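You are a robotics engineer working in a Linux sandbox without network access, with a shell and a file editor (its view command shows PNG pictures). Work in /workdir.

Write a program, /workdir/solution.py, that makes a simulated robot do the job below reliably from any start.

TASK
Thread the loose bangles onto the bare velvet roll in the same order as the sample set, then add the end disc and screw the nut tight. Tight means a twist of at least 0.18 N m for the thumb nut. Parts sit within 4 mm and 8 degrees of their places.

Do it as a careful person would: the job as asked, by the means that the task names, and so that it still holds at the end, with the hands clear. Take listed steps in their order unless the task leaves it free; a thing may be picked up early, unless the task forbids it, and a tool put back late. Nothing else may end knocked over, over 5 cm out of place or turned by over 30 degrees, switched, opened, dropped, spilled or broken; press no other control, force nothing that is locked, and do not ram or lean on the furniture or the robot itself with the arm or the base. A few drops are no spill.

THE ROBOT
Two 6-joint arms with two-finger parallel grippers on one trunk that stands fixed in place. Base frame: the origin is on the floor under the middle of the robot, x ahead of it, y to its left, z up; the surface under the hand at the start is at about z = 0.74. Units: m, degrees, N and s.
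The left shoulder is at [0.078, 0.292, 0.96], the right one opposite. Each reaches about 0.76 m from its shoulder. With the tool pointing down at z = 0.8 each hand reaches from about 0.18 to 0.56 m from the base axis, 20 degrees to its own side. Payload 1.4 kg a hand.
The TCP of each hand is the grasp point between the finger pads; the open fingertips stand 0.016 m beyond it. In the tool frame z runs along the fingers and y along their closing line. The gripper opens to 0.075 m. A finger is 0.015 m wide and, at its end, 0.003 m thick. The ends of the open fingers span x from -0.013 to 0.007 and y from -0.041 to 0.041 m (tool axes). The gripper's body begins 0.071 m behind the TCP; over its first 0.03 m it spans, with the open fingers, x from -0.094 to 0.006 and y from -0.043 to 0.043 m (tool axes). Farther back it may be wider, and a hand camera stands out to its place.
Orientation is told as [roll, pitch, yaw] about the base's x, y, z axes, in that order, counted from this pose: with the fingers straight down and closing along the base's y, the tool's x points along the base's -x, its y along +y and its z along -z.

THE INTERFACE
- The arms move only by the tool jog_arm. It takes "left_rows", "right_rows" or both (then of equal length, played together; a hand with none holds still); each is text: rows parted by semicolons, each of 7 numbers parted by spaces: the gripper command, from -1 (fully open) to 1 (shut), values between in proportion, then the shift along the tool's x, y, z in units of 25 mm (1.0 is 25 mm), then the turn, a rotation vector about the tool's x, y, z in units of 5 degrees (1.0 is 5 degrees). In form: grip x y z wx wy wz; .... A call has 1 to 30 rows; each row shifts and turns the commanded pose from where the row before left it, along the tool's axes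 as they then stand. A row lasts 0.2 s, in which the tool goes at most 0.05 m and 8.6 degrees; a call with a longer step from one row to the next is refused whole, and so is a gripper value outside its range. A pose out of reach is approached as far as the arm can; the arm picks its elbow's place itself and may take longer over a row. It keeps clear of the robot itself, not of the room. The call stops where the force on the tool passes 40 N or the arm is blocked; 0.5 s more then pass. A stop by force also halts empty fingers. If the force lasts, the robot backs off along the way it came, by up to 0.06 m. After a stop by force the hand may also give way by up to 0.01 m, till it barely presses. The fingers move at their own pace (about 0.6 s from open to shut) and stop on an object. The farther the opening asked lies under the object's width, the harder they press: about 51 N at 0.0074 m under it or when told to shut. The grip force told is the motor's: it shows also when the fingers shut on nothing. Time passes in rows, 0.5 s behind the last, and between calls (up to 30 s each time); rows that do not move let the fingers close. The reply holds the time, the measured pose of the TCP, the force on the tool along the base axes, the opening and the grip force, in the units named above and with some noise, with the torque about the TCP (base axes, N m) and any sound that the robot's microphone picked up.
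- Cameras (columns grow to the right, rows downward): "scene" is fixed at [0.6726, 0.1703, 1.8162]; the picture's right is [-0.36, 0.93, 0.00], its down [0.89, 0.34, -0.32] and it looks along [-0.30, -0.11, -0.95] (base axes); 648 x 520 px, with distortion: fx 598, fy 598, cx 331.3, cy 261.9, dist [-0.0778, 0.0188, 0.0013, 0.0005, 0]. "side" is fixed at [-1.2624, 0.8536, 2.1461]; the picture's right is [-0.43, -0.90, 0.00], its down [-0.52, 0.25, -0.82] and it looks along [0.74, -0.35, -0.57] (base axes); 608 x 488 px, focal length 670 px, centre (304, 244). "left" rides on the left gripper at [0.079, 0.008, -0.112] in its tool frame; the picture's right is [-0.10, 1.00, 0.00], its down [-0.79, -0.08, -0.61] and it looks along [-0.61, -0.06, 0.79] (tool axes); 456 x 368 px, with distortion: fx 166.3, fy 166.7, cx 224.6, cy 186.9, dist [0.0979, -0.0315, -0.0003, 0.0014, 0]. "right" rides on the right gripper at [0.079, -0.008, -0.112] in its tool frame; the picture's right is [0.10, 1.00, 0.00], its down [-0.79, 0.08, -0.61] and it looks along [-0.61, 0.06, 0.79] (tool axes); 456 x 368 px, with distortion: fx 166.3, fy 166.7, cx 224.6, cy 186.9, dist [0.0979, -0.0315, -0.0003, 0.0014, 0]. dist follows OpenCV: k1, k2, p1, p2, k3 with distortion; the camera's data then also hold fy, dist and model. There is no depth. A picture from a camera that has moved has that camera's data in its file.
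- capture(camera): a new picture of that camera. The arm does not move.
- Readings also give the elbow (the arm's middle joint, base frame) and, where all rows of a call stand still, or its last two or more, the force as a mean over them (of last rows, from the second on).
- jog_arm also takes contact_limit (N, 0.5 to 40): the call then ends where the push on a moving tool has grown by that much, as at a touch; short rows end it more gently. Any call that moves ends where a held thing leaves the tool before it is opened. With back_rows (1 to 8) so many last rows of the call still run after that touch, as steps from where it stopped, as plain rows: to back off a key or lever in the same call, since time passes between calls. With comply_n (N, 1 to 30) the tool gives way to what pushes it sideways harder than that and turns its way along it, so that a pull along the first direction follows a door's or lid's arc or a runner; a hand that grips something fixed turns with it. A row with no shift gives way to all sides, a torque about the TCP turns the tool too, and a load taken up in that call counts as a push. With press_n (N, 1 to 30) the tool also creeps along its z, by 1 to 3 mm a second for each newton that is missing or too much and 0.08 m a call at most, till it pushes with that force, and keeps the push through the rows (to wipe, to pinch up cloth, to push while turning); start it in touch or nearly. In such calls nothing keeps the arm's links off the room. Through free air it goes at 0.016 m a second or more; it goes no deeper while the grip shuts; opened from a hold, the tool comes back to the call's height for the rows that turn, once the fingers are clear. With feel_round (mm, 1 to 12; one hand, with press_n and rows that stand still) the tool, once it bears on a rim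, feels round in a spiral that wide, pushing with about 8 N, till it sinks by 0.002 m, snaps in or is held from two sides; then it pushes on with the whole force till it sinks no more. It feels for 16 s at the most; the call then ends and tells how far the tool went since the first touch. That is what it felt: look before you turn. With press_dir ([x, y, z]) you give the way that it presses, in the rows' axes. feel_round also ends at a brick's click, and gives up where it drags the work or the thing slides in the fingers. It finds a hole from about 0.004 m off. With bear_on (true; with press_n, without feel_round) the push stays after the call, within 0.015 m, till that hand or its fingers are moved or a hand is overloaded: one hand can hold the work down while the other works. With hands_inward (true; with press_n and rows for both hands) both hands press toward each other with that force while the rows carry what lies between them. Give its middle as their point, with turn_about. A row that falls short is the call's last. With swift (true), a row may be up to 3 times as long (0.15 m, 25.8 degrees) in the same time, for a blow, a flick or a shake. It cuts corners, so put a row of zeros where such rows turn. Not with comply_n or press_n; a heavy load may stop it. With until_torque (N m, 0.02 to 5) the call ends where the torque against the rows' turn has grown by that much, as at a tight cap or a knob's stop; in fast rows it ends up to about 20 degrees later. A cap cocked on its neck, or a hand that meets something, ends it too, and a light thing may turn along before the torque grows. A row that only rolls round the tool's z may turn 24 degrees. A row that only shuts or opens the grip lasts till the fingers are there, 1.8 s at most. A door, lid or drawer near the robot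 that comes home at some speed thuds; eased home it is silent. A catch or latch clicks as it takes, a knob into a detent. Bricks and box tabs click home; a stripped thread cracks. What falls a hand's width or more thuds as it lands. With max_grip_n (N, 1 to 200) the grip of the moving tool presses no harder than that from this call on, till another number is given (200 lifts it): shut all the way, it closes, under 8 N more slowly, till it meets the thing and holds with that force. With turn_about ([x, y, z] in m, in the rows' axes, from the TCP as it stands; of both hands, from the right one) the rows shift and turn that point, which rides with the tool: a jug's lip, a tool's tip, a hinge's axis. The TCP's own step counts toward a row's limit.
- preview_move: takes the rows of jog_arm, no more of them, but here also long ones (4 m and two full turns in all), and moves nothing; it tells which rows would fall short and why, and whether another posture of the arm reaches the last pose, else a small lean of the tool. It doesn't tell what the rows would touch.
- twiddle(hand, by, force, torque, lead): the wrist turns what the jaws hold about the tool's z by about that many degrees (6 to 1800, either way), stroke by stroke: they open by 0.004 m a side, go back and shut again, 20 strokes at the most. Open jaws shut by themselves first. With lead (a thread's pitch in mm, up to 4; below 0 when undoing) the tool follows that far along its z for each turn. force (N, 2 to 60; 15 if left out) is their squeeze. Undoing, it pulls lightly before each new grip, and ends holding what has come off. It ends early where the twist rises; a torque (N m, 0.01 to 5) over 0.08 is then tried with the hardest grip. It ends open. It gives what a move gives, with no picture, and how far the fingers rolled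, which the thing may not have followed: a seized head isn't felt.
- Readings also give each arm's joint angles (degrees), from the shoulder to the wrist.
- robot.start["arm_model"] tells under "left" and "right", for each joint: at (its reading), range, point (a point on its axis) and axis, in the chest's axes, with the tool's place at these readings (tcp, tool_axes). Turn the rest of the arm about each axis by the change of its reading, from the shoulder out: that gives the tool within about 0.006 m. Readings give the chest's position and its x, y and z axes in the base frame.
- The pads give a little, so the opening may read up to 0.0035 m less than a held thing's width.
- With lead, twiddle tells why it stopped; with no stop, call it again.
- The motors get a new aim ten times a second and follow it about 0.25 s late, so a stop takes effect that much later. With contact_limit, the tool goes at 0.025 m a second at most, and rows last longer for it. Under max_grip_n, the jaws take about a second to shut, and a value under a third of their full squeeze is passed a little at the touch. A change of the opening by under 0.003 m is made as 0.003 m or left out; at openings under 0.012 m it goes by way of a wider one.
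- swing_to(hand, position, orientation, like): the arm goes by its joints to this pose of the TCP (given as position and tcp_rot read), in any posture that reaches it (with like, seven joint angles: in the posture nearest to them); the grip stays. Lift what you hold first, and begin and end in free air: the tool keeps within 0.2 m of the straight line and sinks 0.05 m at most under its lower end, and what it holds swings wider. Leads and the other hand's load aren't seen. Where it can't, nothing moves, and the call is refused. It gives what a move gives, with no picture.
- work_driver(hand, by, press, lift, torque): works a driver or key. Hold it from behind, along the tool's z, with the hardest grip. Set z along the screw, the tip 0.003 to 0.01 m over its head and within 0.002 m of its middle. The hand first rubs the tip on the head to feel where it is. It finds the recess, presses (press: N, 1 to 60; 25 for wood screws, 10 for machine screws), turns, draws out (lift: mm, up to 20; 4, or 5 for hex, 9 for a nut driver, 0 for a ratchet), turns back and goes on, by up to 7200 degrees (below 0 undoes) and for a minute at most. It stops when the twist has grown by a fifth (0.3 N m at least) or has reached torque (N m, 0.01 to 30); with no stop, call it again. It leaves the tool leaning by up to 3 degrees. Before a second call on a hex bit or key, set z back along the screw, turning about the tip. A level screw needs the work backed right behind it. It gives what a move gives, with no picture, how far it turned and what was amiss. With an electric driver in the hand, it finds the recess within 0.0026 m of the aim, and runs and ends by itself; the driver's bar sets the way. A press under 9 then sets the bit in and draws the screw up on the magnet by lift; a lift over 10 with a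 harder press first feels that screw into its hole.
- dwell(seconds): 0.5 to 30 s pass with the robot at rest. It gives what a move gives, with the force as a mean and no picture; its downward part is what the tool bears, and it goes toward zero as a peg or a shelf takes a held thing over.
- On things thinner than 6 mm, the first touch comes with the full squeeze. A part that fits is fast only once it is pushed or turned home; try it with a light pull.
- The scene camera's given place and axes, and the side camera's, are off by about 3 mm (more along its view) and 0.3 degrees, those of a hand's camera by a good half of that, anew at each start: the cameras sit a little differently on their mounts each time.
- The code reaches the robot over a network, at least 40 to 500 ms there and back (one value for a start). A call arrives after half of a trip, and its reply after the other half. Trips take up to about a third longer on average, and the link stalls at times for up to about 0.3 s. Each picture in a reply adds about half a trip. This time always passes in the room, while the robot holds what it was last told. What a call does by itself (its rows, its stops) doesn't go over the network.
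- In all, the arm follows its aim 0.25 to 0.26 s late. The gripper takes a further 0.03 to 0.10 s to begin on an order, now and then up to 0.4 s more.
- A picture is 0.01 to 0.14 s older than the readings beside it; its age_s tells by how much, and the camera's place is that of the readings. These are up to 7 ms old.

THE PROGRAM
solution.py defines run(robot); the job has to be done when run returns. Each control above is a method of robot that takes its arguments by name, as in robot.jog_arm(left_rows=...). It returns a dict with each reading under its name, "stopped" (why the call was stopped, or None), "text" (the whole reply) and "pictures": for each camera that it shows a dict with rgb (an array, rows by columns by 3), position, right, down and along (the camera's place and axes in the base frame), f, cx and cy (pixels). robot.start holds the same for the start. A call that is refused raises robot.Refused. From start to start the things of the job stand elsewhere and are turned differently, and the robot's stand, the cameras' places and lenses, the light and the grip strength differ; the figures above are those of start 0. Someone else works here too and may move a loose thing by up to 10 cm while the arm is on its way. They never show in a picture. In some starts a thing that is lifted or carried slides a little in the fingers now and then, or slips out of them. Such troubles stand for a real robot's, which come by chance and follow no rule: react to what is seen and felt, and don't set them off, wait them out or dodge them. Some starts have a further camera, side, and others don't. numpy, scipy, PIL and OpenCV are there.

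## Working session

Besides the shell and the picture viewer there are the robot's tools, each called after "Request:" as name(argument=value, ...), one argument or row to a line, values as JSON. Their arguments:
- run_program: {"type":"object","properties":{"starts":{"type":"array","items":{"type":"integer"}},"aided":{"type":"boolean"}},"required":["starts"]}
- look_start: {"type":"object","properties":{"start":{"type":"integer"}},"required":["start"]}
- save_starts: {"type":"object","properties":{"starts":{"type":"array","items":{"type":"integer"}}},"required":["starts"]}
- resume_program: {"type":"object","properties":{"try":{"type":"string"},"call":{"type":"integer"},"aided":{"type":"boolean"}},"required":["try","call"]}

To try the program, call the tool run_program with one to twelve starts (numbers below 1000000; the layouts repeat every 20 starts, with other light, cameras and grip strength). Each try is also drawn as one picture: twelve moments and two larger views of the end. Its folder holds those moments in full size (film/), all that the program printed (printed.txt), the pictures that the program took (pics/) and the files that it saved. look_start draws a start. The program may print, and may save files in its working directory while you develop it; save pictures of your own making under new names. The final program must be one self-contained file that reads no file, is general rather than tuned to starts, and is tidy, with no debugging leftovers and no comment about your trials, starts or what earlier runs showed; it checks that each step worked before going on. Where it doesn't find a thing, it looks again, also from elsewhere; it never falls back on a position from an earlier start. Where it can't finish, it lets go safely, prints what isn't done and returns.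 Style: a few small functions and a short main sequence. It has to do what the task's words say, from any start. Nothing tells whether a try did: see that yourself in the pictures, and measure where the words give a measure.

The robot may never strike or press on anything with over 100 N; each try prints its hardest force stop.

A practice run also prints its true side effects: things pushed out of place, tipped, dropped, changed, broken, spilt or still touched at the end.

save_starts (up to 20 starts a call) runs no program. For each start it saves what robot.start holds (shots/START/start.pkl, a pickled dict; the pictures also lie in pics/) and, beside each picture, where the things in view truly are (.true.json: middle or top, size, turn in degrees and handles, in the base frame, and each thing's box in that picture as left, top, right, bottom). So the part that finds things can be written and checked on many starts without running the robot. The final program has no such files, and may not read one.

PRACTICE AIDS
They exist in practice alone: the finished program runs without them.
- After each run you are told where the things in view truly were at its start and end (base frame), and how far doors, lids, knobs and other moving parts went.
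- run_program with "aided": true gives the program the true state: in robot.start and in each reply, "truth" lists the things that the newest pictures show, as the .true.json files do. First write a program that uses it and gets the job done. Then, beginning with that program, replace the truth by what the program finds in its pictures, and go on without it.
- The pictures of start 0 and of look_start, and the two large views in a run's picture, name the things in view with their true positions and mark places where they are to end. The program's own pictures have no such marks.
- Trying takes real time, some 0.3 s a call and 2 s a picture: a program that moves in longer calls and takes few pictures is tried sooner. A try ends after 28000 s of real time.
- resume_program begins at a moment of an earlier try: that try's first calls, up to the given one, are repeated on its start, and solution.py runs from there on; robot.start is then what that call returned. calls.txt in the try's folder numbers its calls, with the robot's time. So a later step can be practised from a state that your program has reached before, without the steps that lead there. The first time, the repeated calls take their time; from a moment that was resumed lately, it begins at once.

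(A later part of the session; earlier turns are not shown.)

```bash
cd /workdir && cat dev/dbg.py dev/modes.py dev/rec.py dev/off.py dev/q.sh dev/sh.py dev/ed.py dev/build.sh
```

```text
# ======== DEV ONLY: debugging hook ========
_EXTRA=[]; _G={}
def _mm(v): return '(%s)'%' '.join('%+.1f'%x for x in np.asarray(v)*1000)
def _true(name,near):
    T=[t for e in _LOG[-2:][::-1] for t in (e['truth'] or []) if name in t['name']]
    return min(T,key=lambda t:round(np.linalg.norm(np.array(t['centre'])-near)/.2)) if name=='bare' and T else min(T,key=lambda t:np.linalg.norm(np.array(t['centre'])-near)) if T else None
def _tr(name,near):
    t=_true(name,near); return '' if t is None else 'T%s tilt %d'%(_mm(near-t['centre']),t['tilt'])
def _note(v):
    e=v.entry; e.setdefault('state',v.state); e['stack']=v.world.stack; e['stands']={k:t.place for k,t in v.world.stands.items()}; return e['note']
_look=Arm.look
def _look2(self):
    v=_look(self); v.entry=_LOG[-1]; v.state=self.world.state[:34].copy(); _note(v); return v
Arm.look=_look2
def _item(N,shape,c,ax): N.setdefault('items',[]).append((shape.corner*1000,shape.squeeze,c,ax))
def dbg(what,*a):
    if a and isinstance(a[0],View): v=a[0]; N=_note(v)
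    if what=='read': N['read']=tuple(a[1]); _item(N,stand(*(v.world.stack if a[1].kind=='roll' else FULL)),*a[1][1:3]); print('read',a[1].kind,'q%.2f'%a[1].quality,' '.join(a[2]))
    elif what in('inspect','track'):
        s,t=a[1:]; N[what]=s and tuple(s)
        if s: _item(N,SHAPES[s.kind],s.centre,s.axis)
        print(what,v.entry['side'],t.kind,t.place.round(3),'tilt %.0f'%angle(t.axis,UP),*(['none'] if s is None else [s.kind,'q%.2f'%s.quality,'d',_mm(s.centre-t.place),'tilt %.0f'%angle(s.axis,UP)]),_tr(t.kind,t.place),_G.pop('miss',''))
    elif what=='grip':
        arm,t=a; p,R=arm.true(arm.q); print('grip miss',_mm(p-holding(t.kind,t.place,t.axis,R)))
    elif what=='settle': arm,miss=a; _G['n']=_G.get('n',0)*('miss' in _G)+1; _G['miss']='m%d'%_G['n']+_mm(turn(UP,-arm.q[0]).dot(-miss))
    elif what=='held':
        s,arm=a[1:]; p,R=v.tool; N['held']=tuple(s); _item(N,held_part(arm)[0],s.centre,s.axis)
        N['msg']='q%.2f in%s L%.1f/%.0f g%.1f'%(s.quality,_mm(R.T@(s.centre-p)),np.degrees(np.arcsin(-R[:,0]@s.axis)),np.degrees(np.arcsin(R[:,1]@s.axis)),v.gap*1000)
        if apart(s.centre,v.world.stands['roll'].place)>.03 or s.quality<.35: print('held',s.kind,N['msg'],_tr(s.kind,s.centre))
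    elif what=='lower':
        own,miss,m1,v2,other,beside,q,arm=a[1:]; N2=_note(v2); _item(N,stand(),*own[1:3]); _item(N2,stand(),*other[1:3]); sh,_,ax=held_part(arm); _item(N2,sh,beside,ax)
        y=unit(v.tool[1][:,1]*[1,1,0]); F=np.array([np.cross(y,UP),y,UP]); k=arm.held.kind; t=_true(k,beside); r=_true('bare',own.centre); extra=''; N['miss']=miss
        if t and r: N['true']=np.array(t['centre'])-r['centre']+(.09-ROLL_TOP)*UP; extra='TRUE%s %d/%d'%(_mm(F@N['true']),t['tilt'],r['tilt'])
        print('  low',_mm(F@miss),extra,'own%+.1f'%((F@m1)[0]*1000),'q%.2f/%.2f/%.2f'%(own.quality,other.quality,q),N['msg'],_G.pop('miss',''))
    elif what=='check':
        roll,order,c,k=a[1:]; _item(N,stand(*v.world.stack),*roll[1:3]); t=_true(k,roll.centre+.09*UP)
        if c: _item(N,SHAPES[k],c.centre,c.axis)
        T=[t for t in v.entry['truth'] or [] if 'bangle' in t['name'] and k in t['name'] and apart(np.array(t['centre']),roll.centre)<.03]
        print('check q%.2f'%roll.quality,' '.join(order),'|',c and 'CAUGHT z%.0f tilt %.0f q%.2f'%((c.centre-roll.centre)[2]*1000,angle(c.axis,UP),c.quality),[(t['centre'][2],t['tilt']) for t in T])
    elif what=='cap':
        roll,s,seat=a[1:]; _item(N,stand(*v.world.stack),*roll[1:3]); _item(N,SHAPES[s.kind],s.centre,s.axis); t=_true(s.kind,seat); print('cap',s.kind,'q%.2f'%s.quality,_mm(s.centre-seat),t and (t['centre'],t['tilt']))
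    elif what=='stroke':
        roll,nut=a[1:]; _item(N,stand(*v.world.stack),*roll[1:3]); t=_true('nut',nut); r=_true('bare',nut); _G['s']='stroke q%.2f'%roll.quality+(' T%s nut z%.3f %4.0f roll %s %4.0f/%d'%(_mm(nut-t['centre']),t['centre'][2],t['yaw'],r['centre'][:2],r['yaw'],r['tilt']) if t and r else ''); _G['tw']=[]
    elif what=='twist': arm,i,miss,rise=a; _G['tw'].append((arm.reply['torque'][2],np.linalg.norm(miss)*1000,arm.reply['force'][2],rise))
    elif what=='nut':
        if 's' in _G: W=np.array(_G['tw']); print(_G.pop('s'),'tw',' '.join('%3.0f'%x for x in W[:,0]*100),'| miss %.1f fz %.0f rise %.2f'%(W[:,1].max(),W[:,2].mean(),W[:,3].max()))
        else: a[0].other.picture(); t=_true('nut',UP); r=_true('bare',UP); print('nut',t and (t['centre'],t['yaw'],t['tilt']),r and r['centre'],a[0].reply['force'])
    elif what!='pic': print(what,*(np.round(x,3) if isinstance(x,(float,np.ndarray)) else x for x in a))

# ======== DEV ONLY: test modes by start number ========
import os as _os
_START=int(_os.getcwd().split('start')[-1]) if 'start' in _os.getcwd() else 0
SHIFT=np.zeros(3)
if _START//100==3: read_sample=lambda arms:()
if _START//100==4:
    read_sample=lambda arms:('pearl','ruby','blue','green','gold','teal')
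    _add=add; _rng=np.random.default_rng(_START)
    def add(arms,kind):
        global SHIFT
        if kind in('disc','nut'): raise Setback('test over')
        SHIFT=turn(UP,_rng.uniform(0,360))@X*(.0018 if (len(arms[0].world.stack)+_START)%2 else 0); print('shift',_mm(SHIFT)); _add(arms,kind)


# ======== DEV ONLY: recording wrapper ========
import pickle as _pickle, builtins as _b, traceback as _tb, time as _time
np.set_printoptions(precision=4,suppress=True,linewidth=220)
_LIMIT=globals().get('_LIMIT',(3600,5400)); _W0=_time.time()
_OUT=open('out.txt','w'); _LOG=[]; _N=[0,0.]
def print(*a,**k): _b.print('[%d|%d|%.0f]'%(_N[0],len(_LOG),_N[1]),*a,file=_OUT,flush=True)
class _Rec:
    def __init__(s,robot): s._r=robot; s.start=robot.start; s.Refused=robot.Refused; s.last=dict(robot.start); s.truth=robot.start.get('truth')
    def __getattr__(s,name):
        f=getattr(s._r,name)
        def call(**k):
            r=f(**k); _N[0]+=1
            if r.get('truth') is not None: s.truth=r['truth']
            if name=='capture':
                _LOG.append(dict(call=_N[0],side=k['camera'],pic=r['pictures'][k['camera']],truth=r.get('truth'),read={a:b for a,b in s.last.items() if a.startswith(('left','right'))},note={}))
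            else: s.last=r; _N[1]=r.get('time_s',0)
            if r.get('stopped') and 'left the tool' not in r['stopped']:
                h='left' if 'left hand' in r['stopped'] else 'right'
                print('STOPPED',r['stopped'][:100],r[h+'_position'],r[h+'_tcp_rot'],r[h+'_force'],[f.name for f in _tb.extract_stack()[-7:-1]])
            for l in r.get('text','').split('\n') if name!='capture' else []:
                if l and not l.startswith(('time_s','left_','right_','chest ','stopped','truth','left joints allow','right joints allow')): print('TEXT',l[:250])
            if _N[1]>_LIMIT[0] or _time.time()-_W0>_LIMIT[1]: raise RuntimeError('dev limit')
            return r
        return call
_run=run
def run(robot):
    rec=_Rec(robot); t0=_time.process_time(); w0=_time.time()
    try: _run(rec)
    except Exception: print(_tb.format_exc())
    finally:
        print('cpu %.0f wall %.0f'%(_time.process_time()-t0,_time.time()-w0)); _pickle.dump(dict(log=_LOG,start=robot.start,extra=globals().get('_EXTRA')),open('log.pkl','wb'))
import pickle,sys,glob,time
for f in ('10_geometry','20_shapes','30_vision','40_world'): exec(open(f'/workdir/src/{f}.py').read())
sys.path.insert(0,'/workdir/dev')
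from v1 import mont
np.set_printoptions(precision=4,suppress=True,linewidth=220)
exec(open('/workdir/src/50_arm.py').read())
class _R:
    def __init__(s,start): s.start=start
class OArm(Arm):
    def __init__(s,start,side,world): super().__init__(_R(start),side,world)
    def view(s,pic,gap=.075):
        v=View(dict(pic,gap=gap),s); return v
def setup(run):
    D=load(run); W=World(); A={h:OArm(D['start'],h,W) for h in('left','right')}
    if isinstance(D['extra'],dict) and 'state' in D['extra']: W.state=D['extra']['state'][:34].copy()
    return D,W,A
def vw(D,W,A,i):
    e=D['log'][i]
    if 'state' in e: W.state[:34]=e['state']
    return A[e['side']].view(e['pic'],e['read'][e['side']+'_finger_gap'])
def load(run): return pickle.load(open(f'/workdir/runs/{run}/log.pkl','rb'))
def kind_of(name):
    for k in list(HEIGHT)+['sample','roll']:
        if k in name: return k
def truths(T):
    return [(kind_of(t['name']),np.array([*t['centre'][:2],np.mean(t['foot_top_z']) if kind_of(t['name']) in HEIGHT else t['foot_top_z'][0]]),t['tilt']) for t in T if kind_of(t['name'])]
def draw(v,items,k=2,box=None):
    im=cv2.resize((v.rgb-12).astype(np.uint8),None,fx=k,fy=k,interpolation=cv2.INTER_CUBIC)
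    for shape,c,ax,txt in items:
        P,T,W,sh=edges(v,shape,c,ax)
        if len(P):
            for (x,y),w in zip((v.pixel(c+P)+.5)*k-.5,W): cv2.circle(im,(int(x*16),int(y*16)),10 if k<5 else 24,(255,0,0) if w>.5 else (0,255,255),-1,cv2.LINE_AA,4)
        x,y=np.int32((v.pixel(c)+.5)*k).clip(-999,9999); cv2.putText(im,txt,(int(x)+8,int(y)),0,.5,(255,255,0),1,cv2.LINE_AA)
    return im if box is None else im[int(box[2]*k):int(box[3]*k),int(box[0]*k):int(box[1]*k)]
def hue0(c): return c[0]-c[1],c[2]-c[1]
#!/bin/bash
# q.sh RUNPREFIX [maxlines]: short view of logs
for r in /workdir/runs/$1*; do echo "## $(basename $r)"; grep -v -e ' low ' -e ' track ' -e 'grip miss' -e ' watch ' -e 'left the tool' -e ' inspect ' -e ' held ' -e '=====' -e heard -e '^  File' -e '^    ' -e '^$' $r/out.txt | cut -c1-190 | head -${2:-60}; done
"""sh.py RUN idxlist [half=60] [k=3] [-n]: crops with the fits noted at run time (half>150: whole picture)"""
from off import *
run=sys.argv[1]; D,W,A=setup(run); idx=eval(sys.argv[2]); args=[a for a in sys.argv[3:] if a[0]!='-']; s=int(args[0]) if args else 60; k=float(args[1]) if len(args)>1 else 3; ims=[]
for i in idx:
    e=D['log'][i]; v=vw(D,W,A,i); items=[]
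    for corner,sq,c,ax in e['note'].get('items',[]):
        sh=Shape(*corner); sh.squeeze=sq; items.append((sh,c,ax,''))
    cx,cy=228,165
    if items: _,c,ax,_=max(items,key=lambda t:t[1][2]); cx,cy=v.pixel(c+(.12*ax if c[2]<.76 and len(items[0][0].corner)>7 else 0)).clip(s,[456-s,368-s]).astype(int)
    box=None if s>150 else (cx-s,cx+s,cy-s,cy+s)
    im=draw(v,items if '-n' not in sys.argv else [],k,box).copy(); cv2.putText(im,str(i),(4,16),0,.6,(255,255,0),2); ims.append(im)
mont(ims,max(1,1700//ims[0].shape[1]),'view/a.png')
def sub(f,a,b,n=1):
    s=open(f).read(); assert s.count(a)>=1,(f,a); open(f,'w').write(s.replace(a,b) if n==0 else s.replace(a,b,n))
def cut(f,a,b,new):
    s=open(f).read(); i=s.index(a); j=s.index(b,i) if b else len(s); open(f,'w').write(s[:i]+new+s[j:])
G,S,V,W,A,J=['/workdir/src/'+n+'.py' for n in('10_geometry','20_shapes','30_vision','40_world','50_arm','60_job')]
#!/bin/bash
# usage: build.sh file...   (dev build with recorder)
cd /workdir; cat "$@" dev/rec.py > solution.py; python3 -m py_compile solution.py
```

```bash
cd /workdir && ls runs | tr '\n' ' '; echo; for r in runs/025_start3*; do echo "## $r"; grep -n -A40 '===== nut' $r/out.txt | cut -c1-200 | head -44; done | head -120
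```

```text
002_start0 003_start0 003_start7 004_start0 004_start9 006_start0 007_start0 008_start0 009_start0 010_start0 011_start0 012_start0 013_start101 013_start103 014_start101 014_start103 014_start106 014_start107 014_start112 014_start116 014_start117 014_start118 015_start106 016_start106 017_start203 017_start206 017_start207 017_start212 018_start200 018_start203 019_start200 019_start203 019_start209 020_start200 020_start203 021_start200 021_start203 022_start200 022_start203 023_start200 023_start203 024_start200 024_start203 024_start206 024_start211 025_start300 025_start303 025_start306 025_start307 025_start312 025_start316 025_start401 025_start402 025_start407 025_start409 025_start410 025_start417 026_start401 026_start402 027_start0 027_start7 
## runs/025_start300
14:[81|28|242] ===== nut
15-[86|29|260] inspect right nut [0.246 0.022 0.761] tilt 0 none T(+1.1 -3.3 +0.4) tilt 0 
16-[89|30|271] inspect right nut [ 0.23  -0.028  0.757] tilt 0 nut q0.55 d (+0.1 +2.3 -3.4) tilt 0 T(+1.3 -1.6 -3.8) tilt 0 
17-[92|31|282] track right nut [ 0.23  -0.028  0.757] tilt 0 nut q0.55 d (-0.0 +1.3 -0.1) tilt 0 T(+1.3 -1.6 -3.8) tilt 0 m1(+10.0 +4.0 +31.4)
18-[94|32|283] track right nut [ 0.23  -0.027  0.758] tilt 0 nut q0.56 d (-0.2 +0.4 -0.2) tilt 0 T(+1.3 -1.1 -3.4) tilt 0 m1(+9.6 +3.6 +47.0)
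19-[96|33|285] track right nut [ 0.23  -0.027  0.758] tilt 0 nut q0.59 d (+0.7 -0.2 +0.1) tilt 0 T(+1.2 -0.9 -3.3) tilt 0 m1(+16.4 +6.5 +56.0)
20-[96|33|285] grip miss (+1.6 +17.6 +55.5)
21-[100|34|291] held nut q0.15 in(+27.5 +4.1 +53.7) L28.2/-0 g23.1 T(-0.1 +29.8 +110.9) tilt 0
22-[100|34|291] the nut part is not in the fingers; trying again
23-[103|35|299] held nut q0.16 in(+33.0 +1.1 +61.6) L17.8/2 g23.1 T(+30.4 +39.5 +114.9) tilt 0
24-[109|36|319] cap nut q0.00 (+0.0 +0.0 +0.0) ([0.229, -0.026, 0.761], 0)
25-[111|37|321] cap nut q0.00 (+0.0 +0.0 +0.0) ([0.229, -0.026, 0.761], 0)
26-[113|38|323] cap nut q0.00 (+0.0 +0.0 +0.0) ([0.229, -0.026, 0.761], 0)
27-[116|39|337] inspect left teal [0.324 0.428 0.746] tilt 0 teal q0.80 d (+1.0 +0.7 -0.4) tilt 1 T(+2.6 -1.3 +0.2) tilt 0 
28-[122|40|360] inspect right blue [0.27  0.144 0.757] tilt 0 blue q0.81 d (+0.4 +1.4 -1.7) tilt 1 T(+2.0 -2.4 -0.3) tilt 0 
29-[125|41|374] inspect right nut [ 0.231 -0.027  0.76 ] tilt 0 nut q0.67 d (+1.0 +5.4 -4.5) tilt 0 T(+1.5 -1.5 -1.4) tilt 0 
30-[129|42|386] track right nut [ 0.231 -0.027  0.76 ] tilt 0 nut q0.64 d (+2.2 +1.1 -0.4) tilt 0 T(+1.5 -1.5 -1.4) tilt 0 m1(-168.6 -79.1 +126.3)
31-[131|43|389] track right nut [ 0.231 -0.028  0.76 ] tilt 0 nut q0.65 d (+2.2 +1.5 -2.0) tilt 0 T(+2.1 -2.2 -0.6) tilt 0 m1(-134.6 -35.5 +122.9)
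32-[133|44|392] track right nut [ 0.232 -0.029  0.761] tilt 0 nut q0.64 d (+1.4 +1.7 -2.2) tilt 0 T(+2.9 -2.8 -0.4) tilt 0 m1(-133.9 -31.5 +123.8)
33-[133|44|392] grip miss (-59.5 -124.0 +123.2)
34-[137|45|398] held nut q0.20 in(-105.1 -7.7 +158.3) L28.6/4 g23.5 T(-30.1 -99.4 +120.2) tilt 0
35-[137|45|398] the nut part is not in the fingers; trying again
36-[141|46|402] held nut q0.42 in(-105.3 -4.2 +164.5) L26.4/4 g23.5 T(-32.5 -75.8 +63.0) tilt 0
37-[152|47|428] cap nut q0.00 (+0.0 +0.0 +0.0) ([0.229, -0.026, 0.761], 0)
38-[154|48|430] cap nut q0.00 (+0.0 +0.0 +0.0) ([0.229, -0.026, 0.761], 0)
39-[156|49|432] cap nut q0.00 (+0.0 +0.0 +0.0) ([0.229, -0.026, 0.761], 0)
40-[159|50|442] inspect left nut [ 0.233 -0.033  0.759] tilt 0 nut q0.59 d (+0.0 -0.1 -0.1) tilt 0 T(+4.1 -6.6 -2.1) tilt 0 m3(-100.7 -4.6 +71.2)
41-[165|51|465] track right nut [ 0.233 -0.033  0.759] tilt 0 nut q0.55 d (+1.0 +6.4 -4.5) tilt 0 T(+4.1 -6.6 -2.1) tilt 0 m1(-14.2 +167.6 +196.6)
42-[167|52|468] track right nut [ 0.232 -0.029  0.761] tilt 0 nut q0.58 d (+3.0 +2.5 -6.7) tilt 0 T(+3.0 -3.4 +0.4) tilt 0 m1(-33.0 +132.6 +198.0)
43-[169|53|470] track right nut [ 0.232 -0.03   0.761] tilt 0 nut q0.58 d (+2.6 +2.7 -7.3) tilt 0 T(+3.5 -3.5 +0.5) tilt 0 m1(-33.0 +133.3 +198.0)
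44-[169|53|470] grip miss (-136.7 -15.3 +197.6)
45-[173|54|476] held nut q0.00 in(+80.8 +1.1 +185.8) L31.4/1 g23.5 T(-180.0 -43.9 +83.3) tilt 0
46-[173|54|476] the nut part is not in the fingers; trying again
47-[177|55|480] held nut q0.01 in(+73.0 +1.0 +186.1) L30.3/-1 g23.5 T(-182.8 -36.6 +85.4) tilt 0
48-[179|55|484] STOPPED stopped in row 7 (right hand): the force on the tool passed its limit at 43 N (the readings are from after the stop) (hand on the robot's body); the commanded pose is now the m
49-[179|55|484] Not finished: the right arm stopped: stopped in row 7 (right hand): the force on the tool passed its limit at 43 N (the readings are from after the stop) (hand on the robot's body); th
50-[184|55|498] cpu 85 wall 876
## runs/025_start303
21:[108|34|301] ===== nut
22-[113|35|319] inspect right nut [ 0.408 -0.025  0.76 ] tilt 0 nut q0.62 d (+4.1 +1.5 -1.9) tilt 0 T(-3.4 +0.0 -1.2) tilt 0 
23-[116|36|325] track right nut [ 0.408 -0.025  0.76 ] tilt 0 nut q0.19 d (-1.5 -1.2 +2.9) tilt 0 T(-3.4 +0.0 -1.2) tilt 0 m1(+4.0 +2.0 -0.3)
24-[116|36|325] the nut part is not where it was; trying again
25-[123|37|351] cap nut q0.00 (+0.0 +0.0 +0.0) ([0.437, -0.076, 0.761], 0)
26-[125|38|353] cap nut q0.00 (+0.0 +0.0 +0.0) ([0.437, -0.076, 0.761], 0)
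27-[127|39|354] cap nut q0.00 (+0.0 +0.0 +0.0) ([0.437, -0.076, 0.761], 0)
28-[133|40|381] inspect right nut [ 0.408 -0.025  0.76 ] tilt 0 none T(-29.5 +50.9 -1.2) tilt 0 
29-[136|41|399] inspect right blue [ 0.355 -0.138  0.758] tilt 0 blue q0.77 d (-0.1 -0.3 +0.2) tilt 1 T(-4.0 -0.4 +0.8) tilt 0 
30-[139|42|413] inspect right gold [ 0.373 -0.236  0.755] tilt 0 gold q0.69 d (-0.2 -0.1 +0.1) tilt 1 T(-3.6 -0.6 -0.5) tilt 0 
31-[142|43|430] inspect right gold [0.384 0.058 0.755] tilt 0 gold q0.70 d (-0.2 -0.2 +0.1) tilt 0 T(-3.8 +0.5 -0.9) tilt 0 
32-[145|44|447] inspect right pearl [ 0.497 -0.366  0.759] tilt 7 pearl q0.56 d (-3.9 -2.1 +3.4) tilt 7 T(-4.6 -0.1 +3.0) tilt 0 
33-[148|45|464] inspect right teal [ 0.344 -0.379  0.756] tilt 17 teal q0.80 d (-0.5 +0.2 +0.2) tilt 17 T(-5.1 +0.6 +1.0) tilt 18 
34-[152|46|485] inspect right blue [0.492 0.051 0.756] tilt 0 blue q0.78 d (-0.4 -0.2 +0.4) tilt 1 T(-4.1 +0.8 -1.4) tilt 0 
35-[155|47|501] inspect right green [ 0.496 -0.272  0.755] tilt 0 green q0.75 d (-0.2 -0.0 +0.2) tilt 0 T(-4.9 -0.7 -1.0) tilt 0 
36-[205|64|679] inspect right nut [ 0.435 -0.075  0.758] tilt 0 nut q0.61 d (-0.2 -0.1 +0.5) tilt 0 T(-2.5 +1.4 -2.9) tilt 0 
37-[208|65|686] track right nut [ 0.435 -0.075  0.758] tilt 0 nut q0.69 d (+0.5 -2.2 +1.2) tilt 0 T(-2.5 +1.4 -2.9) tilt 0 m1(-0.4 -2.3 +0.6)
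38-[210|66|688] track right nut [ 0.435 -0.076  0.759] tilt 0 nut q0.65 d (+0.8 -0.3 -0.0) tilt 0 T(-2.1 -0.2 -2.0) tilt 0 m1(-0.3 -1.6 -0.1)
39-[212|67|690] track right nut [ 0.435 -0.076  0.759] tilt 0 nut q0.67 d (+0.7 +0.2 -0.4) tilt 0 T(-1.9 -0.5 -1.8) tilt 0 m1(-0.4 +0.8 -0.7)
40-[212|67|690] grip miss (-0.9 +0.5 -0.7)
41-[216|68|694] held nut q0.44 in(-0.1 -1.3 +9.3) L39.5/2 g27.5 T(-1.2 -0.8 -0.5) tilt 2
42-[216|68|694] watch 8.514 26.911 -58.174 0.159
43-[222|70|712]   low (-6.1 +1.3 +78.5) TRUE(-8.9 +2.2 +79.0) 7/0 own-6.1 q0.48/0.68/0.00 q0.45 in(+0.7 -1.4 +8.2) L39.6/3 g27.3 
44-[226|72|717]   low (+1.3 -4.5 +32.8) TRUE(-1.8 +0.9 +43.0) 8/0 own+2.0 q0.56/0.67/0.33 q0.53 in(+3.4 -6.0 +14.3) L55.8/-9 g27.3 m2(-1.0 -0.3 +0.7)
45-[234|74|732]   low (-1.4 +1.5 +37.1) TRUE(-4.9 +5.9 +43.0) 12/0 own+1.0 q0.44/0.68/0.39 q0.44 in(+0.5 -4.9 +14.7) L63.7/-5 g27.1 m6(-0.4 +1.3 +1.7)
46-[238|76|737]   low (+2.9 +1.3 +34.1) TRUE(-4.4 +4.5 +37.0) 20/0 own+2.9 q0.48/0.64/0.00 q0.44 in(-0.2 -4.0 +14.4) L63.8/0 g27.1 m2(+0.3 +0.3 -0.1)
47-[242|78|742]   low (+0.9 +3.0 +32.6) TRUE(-6.7 +2.3 +34.0) 20/0 own+0.9 q0.45/0.68/0.00 q0.44 in(-2.4 -0.4 +13.7) L75.3/1 g27.1 m2(+0.1 -0.4 -1.3)
48-[250|80|756]   low (-6.3 +1.3 +28.6) TRUE(-8.5 +1.0 +31.0) 31/0 own+3.3 q0.52/0.68/0.32 q0.42 in(-2.4 -0.2 +18.8) L64.8/-3 g27.1 m6(-1.0 +1.2 -1.5)
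49-[257|82|768]   low (+11.9 +3.9 +34.1) TRUE(-3.1 +0.5 +36.0) 20/0 own+11.9 q0.45/0.66/0.18 q0.49 in(-4.1 +3.3 +20.6) L65.0/-0 g27.1 m5(-0.4 -0.0 +0.2)
50-[263|84|778]   low (+3.9 -0.4 +31.9) TRUE(-14.3 -3.9 +33.0) 21/0 own+3.9 q0.48/0.73/0.17 q0.46 in(-6.3 +2.8 +24.0) L67.4/-0 g27.1 m4(-0.4 +0.1 -0.7)
51-[268|86|785]   low (+2.2 +1.5 +30.4) TRUE(-18.8 -3.9 +31.0) 23/0 own+2.2 q0.61/0.73/0.27 q0.43 in(-7.5 +4.6 +25.8) L67.7/-3 g27.1 m3(+0.3 +0.0 -1.8)
52-[272|88|790]   low (-0.4 -1.2 +30.7) TRUE(-20.6 -5.2 +31.0) 23/0 own-0.4 q0.58/0.72/0.27 q0.49 in(-7.2 +3.1 +25.5) L67.7/-0 g27.1 m2(+0.1 +0.1 -0.9)
53-[278|88|804] the nut part cannot be centred over the roll; trying again
54-[283|89|819] held nut q0.47 in(-6.5 +5.0 +24.0) L67.8/-3 g27.1 T(+6.0 +15.5 -1.6) tilt 23
55-[286|89|825] STOPPED stopped in row 7 (right hand): the force on the tool passed its limit at 42 N (the readings are from after the stop); the commanded pose is now the measured one
56-[292|90|850] cap nut q0.00 (+0.0 +0.0 +0.0) ([0.432, 0.098, 0.803], 23)
57-[294|91|852] cap nut q0.00 (+0.0 +0.0 +0.0) ([0.435, 0.118, 0.761], 0)
58-[296|92|854] cap nut q0.00 (+0.0 +0.0 +0.0) ([0.435, 0.118, 0.761], 0)
59-[301|93|878] inspect right blue [ 0.354 -0.137  0.758] tilt 0 blue q0.77 d (-0.2 +0.2 +0.6) tilt 1 T(-5.3 +0.5 +1.0) tilt 0 m8(+7.8 +6.8 +23.4)
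60-[304|94|893] inspect right gold [ 0.373 -0.235  0.755] tilt 0 gold q0.67 d (+0.3 -0.4 +0.2) tilt 1 T(-4.3 -0.2 -0.6) tilt 0 
61-[307|95|911] inspect right gold [0.383 0.057 0.755] tilt 0 gold q0.72 d (-0.3 -0.3 +0.3) tilt 0 T(-5.4 +0.3 -0.6) tilt 0 
## runs/025_start306
14:[84|28|238] ===== nut
15-[89|29|257] inspect right nut [ 0.233 -0.011  0.758] tilt 0 nut q0.60 d (+1.8 +1.9 +1.3) tilt 0 T(-6.6 +3.8 -2.6) tilt 0 
16-[92|30|263] track right nut [ 0.233 -0.011  0.758] tilt 0 nut q0.58 d (+0.4 -0.8 +2.6) tilt 0 T(-6.6 +3.8 -2.6) tilt 0 m1(+2.8 -0.5 -2.1)
17-[94|31|265] track right nut [ 0.233 -0.011  0.759] tilt 0 nut q0.55 d (+0.0 -1.1 +1.6) tilt 0 T(-6.5 +3.9 -1.6) tilt 0 m1(+0.7 +0.3 -0.9)
18-[96|32|268] track right nut [ 0.233 -0.011  0.76 ] tilt 0 nut q0.56 d (+0.1 -1.7 +1.2) tilt 0 T(-6.6 +3.8 -1.1) tilt 0 m1(+3.4 +1.8 +4.2)
19-[96|32|268] grip miss (+0.1 +4.2 +4.0)
20-[100|33|272] held nut q0.41 in(+4.4 +1.5 +13.8) L16.3/5 g27.0 T(-6.7 +5.6 -1.9) tilt 1
21-[100|33|272] watch 8.676 37.359 -47.998 0.162
22-[106|35|291]   low (+6.9 +5.3 +73.2) TRUE(-4.9 +5.1 +78.0) 0/0 own+6.9 q0.47/0.70/0.00 q0.54 in(+4.2 +1.2 +13.3) L23.3/1 g27.0 
23-[110|37|297]   low (-3.3 +1.6 +40.4) TRUE(-13.0 +1.2 +45.0) 7/0 own-3.3 q0.51/0.71/0.00 q0.48 in(+5.5 +1.1 +11.8) L26.2/0 g27.0 m2(-0.9 +1.4 +1.2)
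24-[116|39|306]   low (-1.9 -0.1 +32.2) TRUE(-10.0 +0.1 +36.0) 10/0 own-1.9 q0.53/0.72/0.28 q0.51 in(+5.9 +1.0 +11.0) L26.2/0 g27.0 m4(-0.1 +0.2 -0.6)
25-[119|41|309]   low (-4.8 -0.6 +34.3) TRUE(-7.8 -0.3 +36.0) 10/0 own-0.8 q0.53/0.71/0.34 q0.48 in(+6.2 +1.0 +10.5) L26.2/0 g27.0 m1(-0.0 -0.4 +0.4)
26-[122|43|311]   low (+0.2 +0.0 +31.7) TRUE(-2.2 +0.4 +34.0) 10/0 own+3.8 q0.52/0.74/0.33 q0.51 in(+6.2 +1.0 +10.4) L26.4/1 g27.0 m1(+0.5 -0.1 +0.1)
27-[125|43|322] STOPPED stopped in row 6 (right hand): the held thing left the tool; the commanded pose is now the measured one
28-[126|43|323] sunk 0.005
29-[126|43|323] first 90
30-[129|44|331] nut ([0.376, -0.056, 0.942], -138.0, 1) [0.378, -0.058, 0.842] [1.0, -3.7, 1.4]
31-[133|45|336] nut ([0.376, -0.056, 0.942], -138.0, 1) [0.379, -0.06, 0.841] [-0.4, -1.0, -1.3]
32-[138|46|358] cap nut q0.00 (+0.0 +0.0 +0.0) ([0.379, -0.06, 0.94], 0)
33-[140|47|359] cap nut q0.00 (+0.0 +0.0 +0.0) ([0.379, -0.06, 0.94], 0)
34-[142|48|361] cap nut q0.00 (+0.0 +0.0 +0.0) ([0.379, -0.06, 0.94], 0)
35-[145|49|374] inspect left teal [0.357 0.37  0.747] tilt 0 teal q0.73 d (+0.3 +0.8 +0.5) tilt 2 T(-7.6 +2.4 +0.7) tilt 0 
36-[148|50|389] inspect left pearl [0.319 0.13  0.758] tilt 0 pearl q0.54 d (-0.1 +0.8 +2.2) tilt 4 T(-6.8 +3.2 +2.1) tilt 0 
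37-[151|51|404] inspect left green [0.316 0.263 0.757] tilt 0 green q0.72 d (-0.3 -0.4 +0.8) tilt 1 T(-7.0 +2.3 +0.6) tilt 0 
38-[154|52|421] inspect left ruby [0.492 0.153 0.755] tilt 14 ruby q0.61 d (+0.3 -0.2 +0.2) tilt 14 T(-5.8 +1.1 -4.7) tilt 16 
39-[159|53|444] inspect right pearl [ 0.379 -0.384  0.751] tilt 12 pearl q0.66 d (-1.5 +0.4 +2.0) tilt 12 T(-7.0 +1.1 +0.4) tilt 11 
40-[163|54|468] inspect left gold [ 0.257 -0.204  0.756] tilt 0 gold q0.66 d (+1.7 +1.8 +1.1) tilt 2 T(-6.8 +1.9 +0.2) tilt 0 
41-[168|55|497] inspect right teal [ 0.238 -0.314  0.757] tilt 0 teal q0.74 d (-0.2 -0.6 +0.4) tilt 1 T(-5.9 +0.6 +0.3) tilt 0 
42-[171|56|512] inspect right green [ 0.337 -0.218  0.755] tilt 0 green q0.69 d (+0.3 +0.0 -0.1) tilt 1 T(-6.2 +1.5 -1.1) tilt 0 
43-[217|73|681] inspect left nut [0.551 0.146 0.758] tilt 0 none T(+171.6 +206.3 -181.8) tilt 0 
44-[220|74|701] inspect left teal [0.357 0.37  0.746] tilt 0 teal q0.73 d (-0.3 +0.3 +0.8) tilt 2 T(-8.1 +2.2 -0.0) tilt 0 
45-[223|75|718] inspect left pearl [0.318 0.13  0.757] tilt 0 pearl q0.55 d (-0.2 +0.2 +1.0) tilt 4 T(-8.2 +2.8 +1.3) tilt 0 
46-[226|76|734] inspect left green [0.315 0.264 0.756] tilt 0 green q0.71 d (-0.3 +0.4 +0.8) tilt 1 T(-7.5 +2.7 +0.4) tilt 0 
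47-[229|77|752] inspect left ruby [0.491 0.152 0.755] tilt 13 ruby q0.61 d (-0.7 -0.4 +1.9) tilt 13 T(-6.6 +0.4 -4.6) tilt 16 
48-[234|78|778] inspect right pearl [ 0.379 -0.382  0.752] tilt 11 pearl q0.66 d (-0.7 +0.3 +1.0) tilt 12 T(-6.9 +2.5 +0.6) tilt 11 
49-[238|79|803] inspect left gold [ 0.257 -0.204  0.756] tilt 0 gold q0.66 d (+0.8 +0.6 +0.5) tilt 2 T(-7.2 +2.0 +0.2) tilt 0 
50-[243|80|831] inspect right teal [ 0.238 -0.314  0.757] tilt 0 teal q0.74 d (+0.1 -0.4 -0.2) tilt 1 T(-5.9 +1.4 +0.0) tilt 0 
51-[291|97|1003] inspect left teal [0.357 0.37  0.746] tilt 0 teal q0.73 d (-0.6 +0.0 +0.9) tilt 2 T(-8.4 +1.6 +0.3) tilt 0 
52-[294|98|1020] inspect left pearl [0.319 0.128 0.758] tilt 5 none T(-7.1 +1.5 +2.3) tilt 0 
```

```bash
cd /workdir && rm -f view/*.png && python3 dev/sh.py 025_start306 "[28,31,32,33,34,39,40,41,42,43,44,45]" 70 3 -n && cp view/a.png view/b.png && python3 dev/sh.py 025_start303 "[63,66,67,68,69,70,71,72,73]" 70 3 -n
```

```text
(no output)
```

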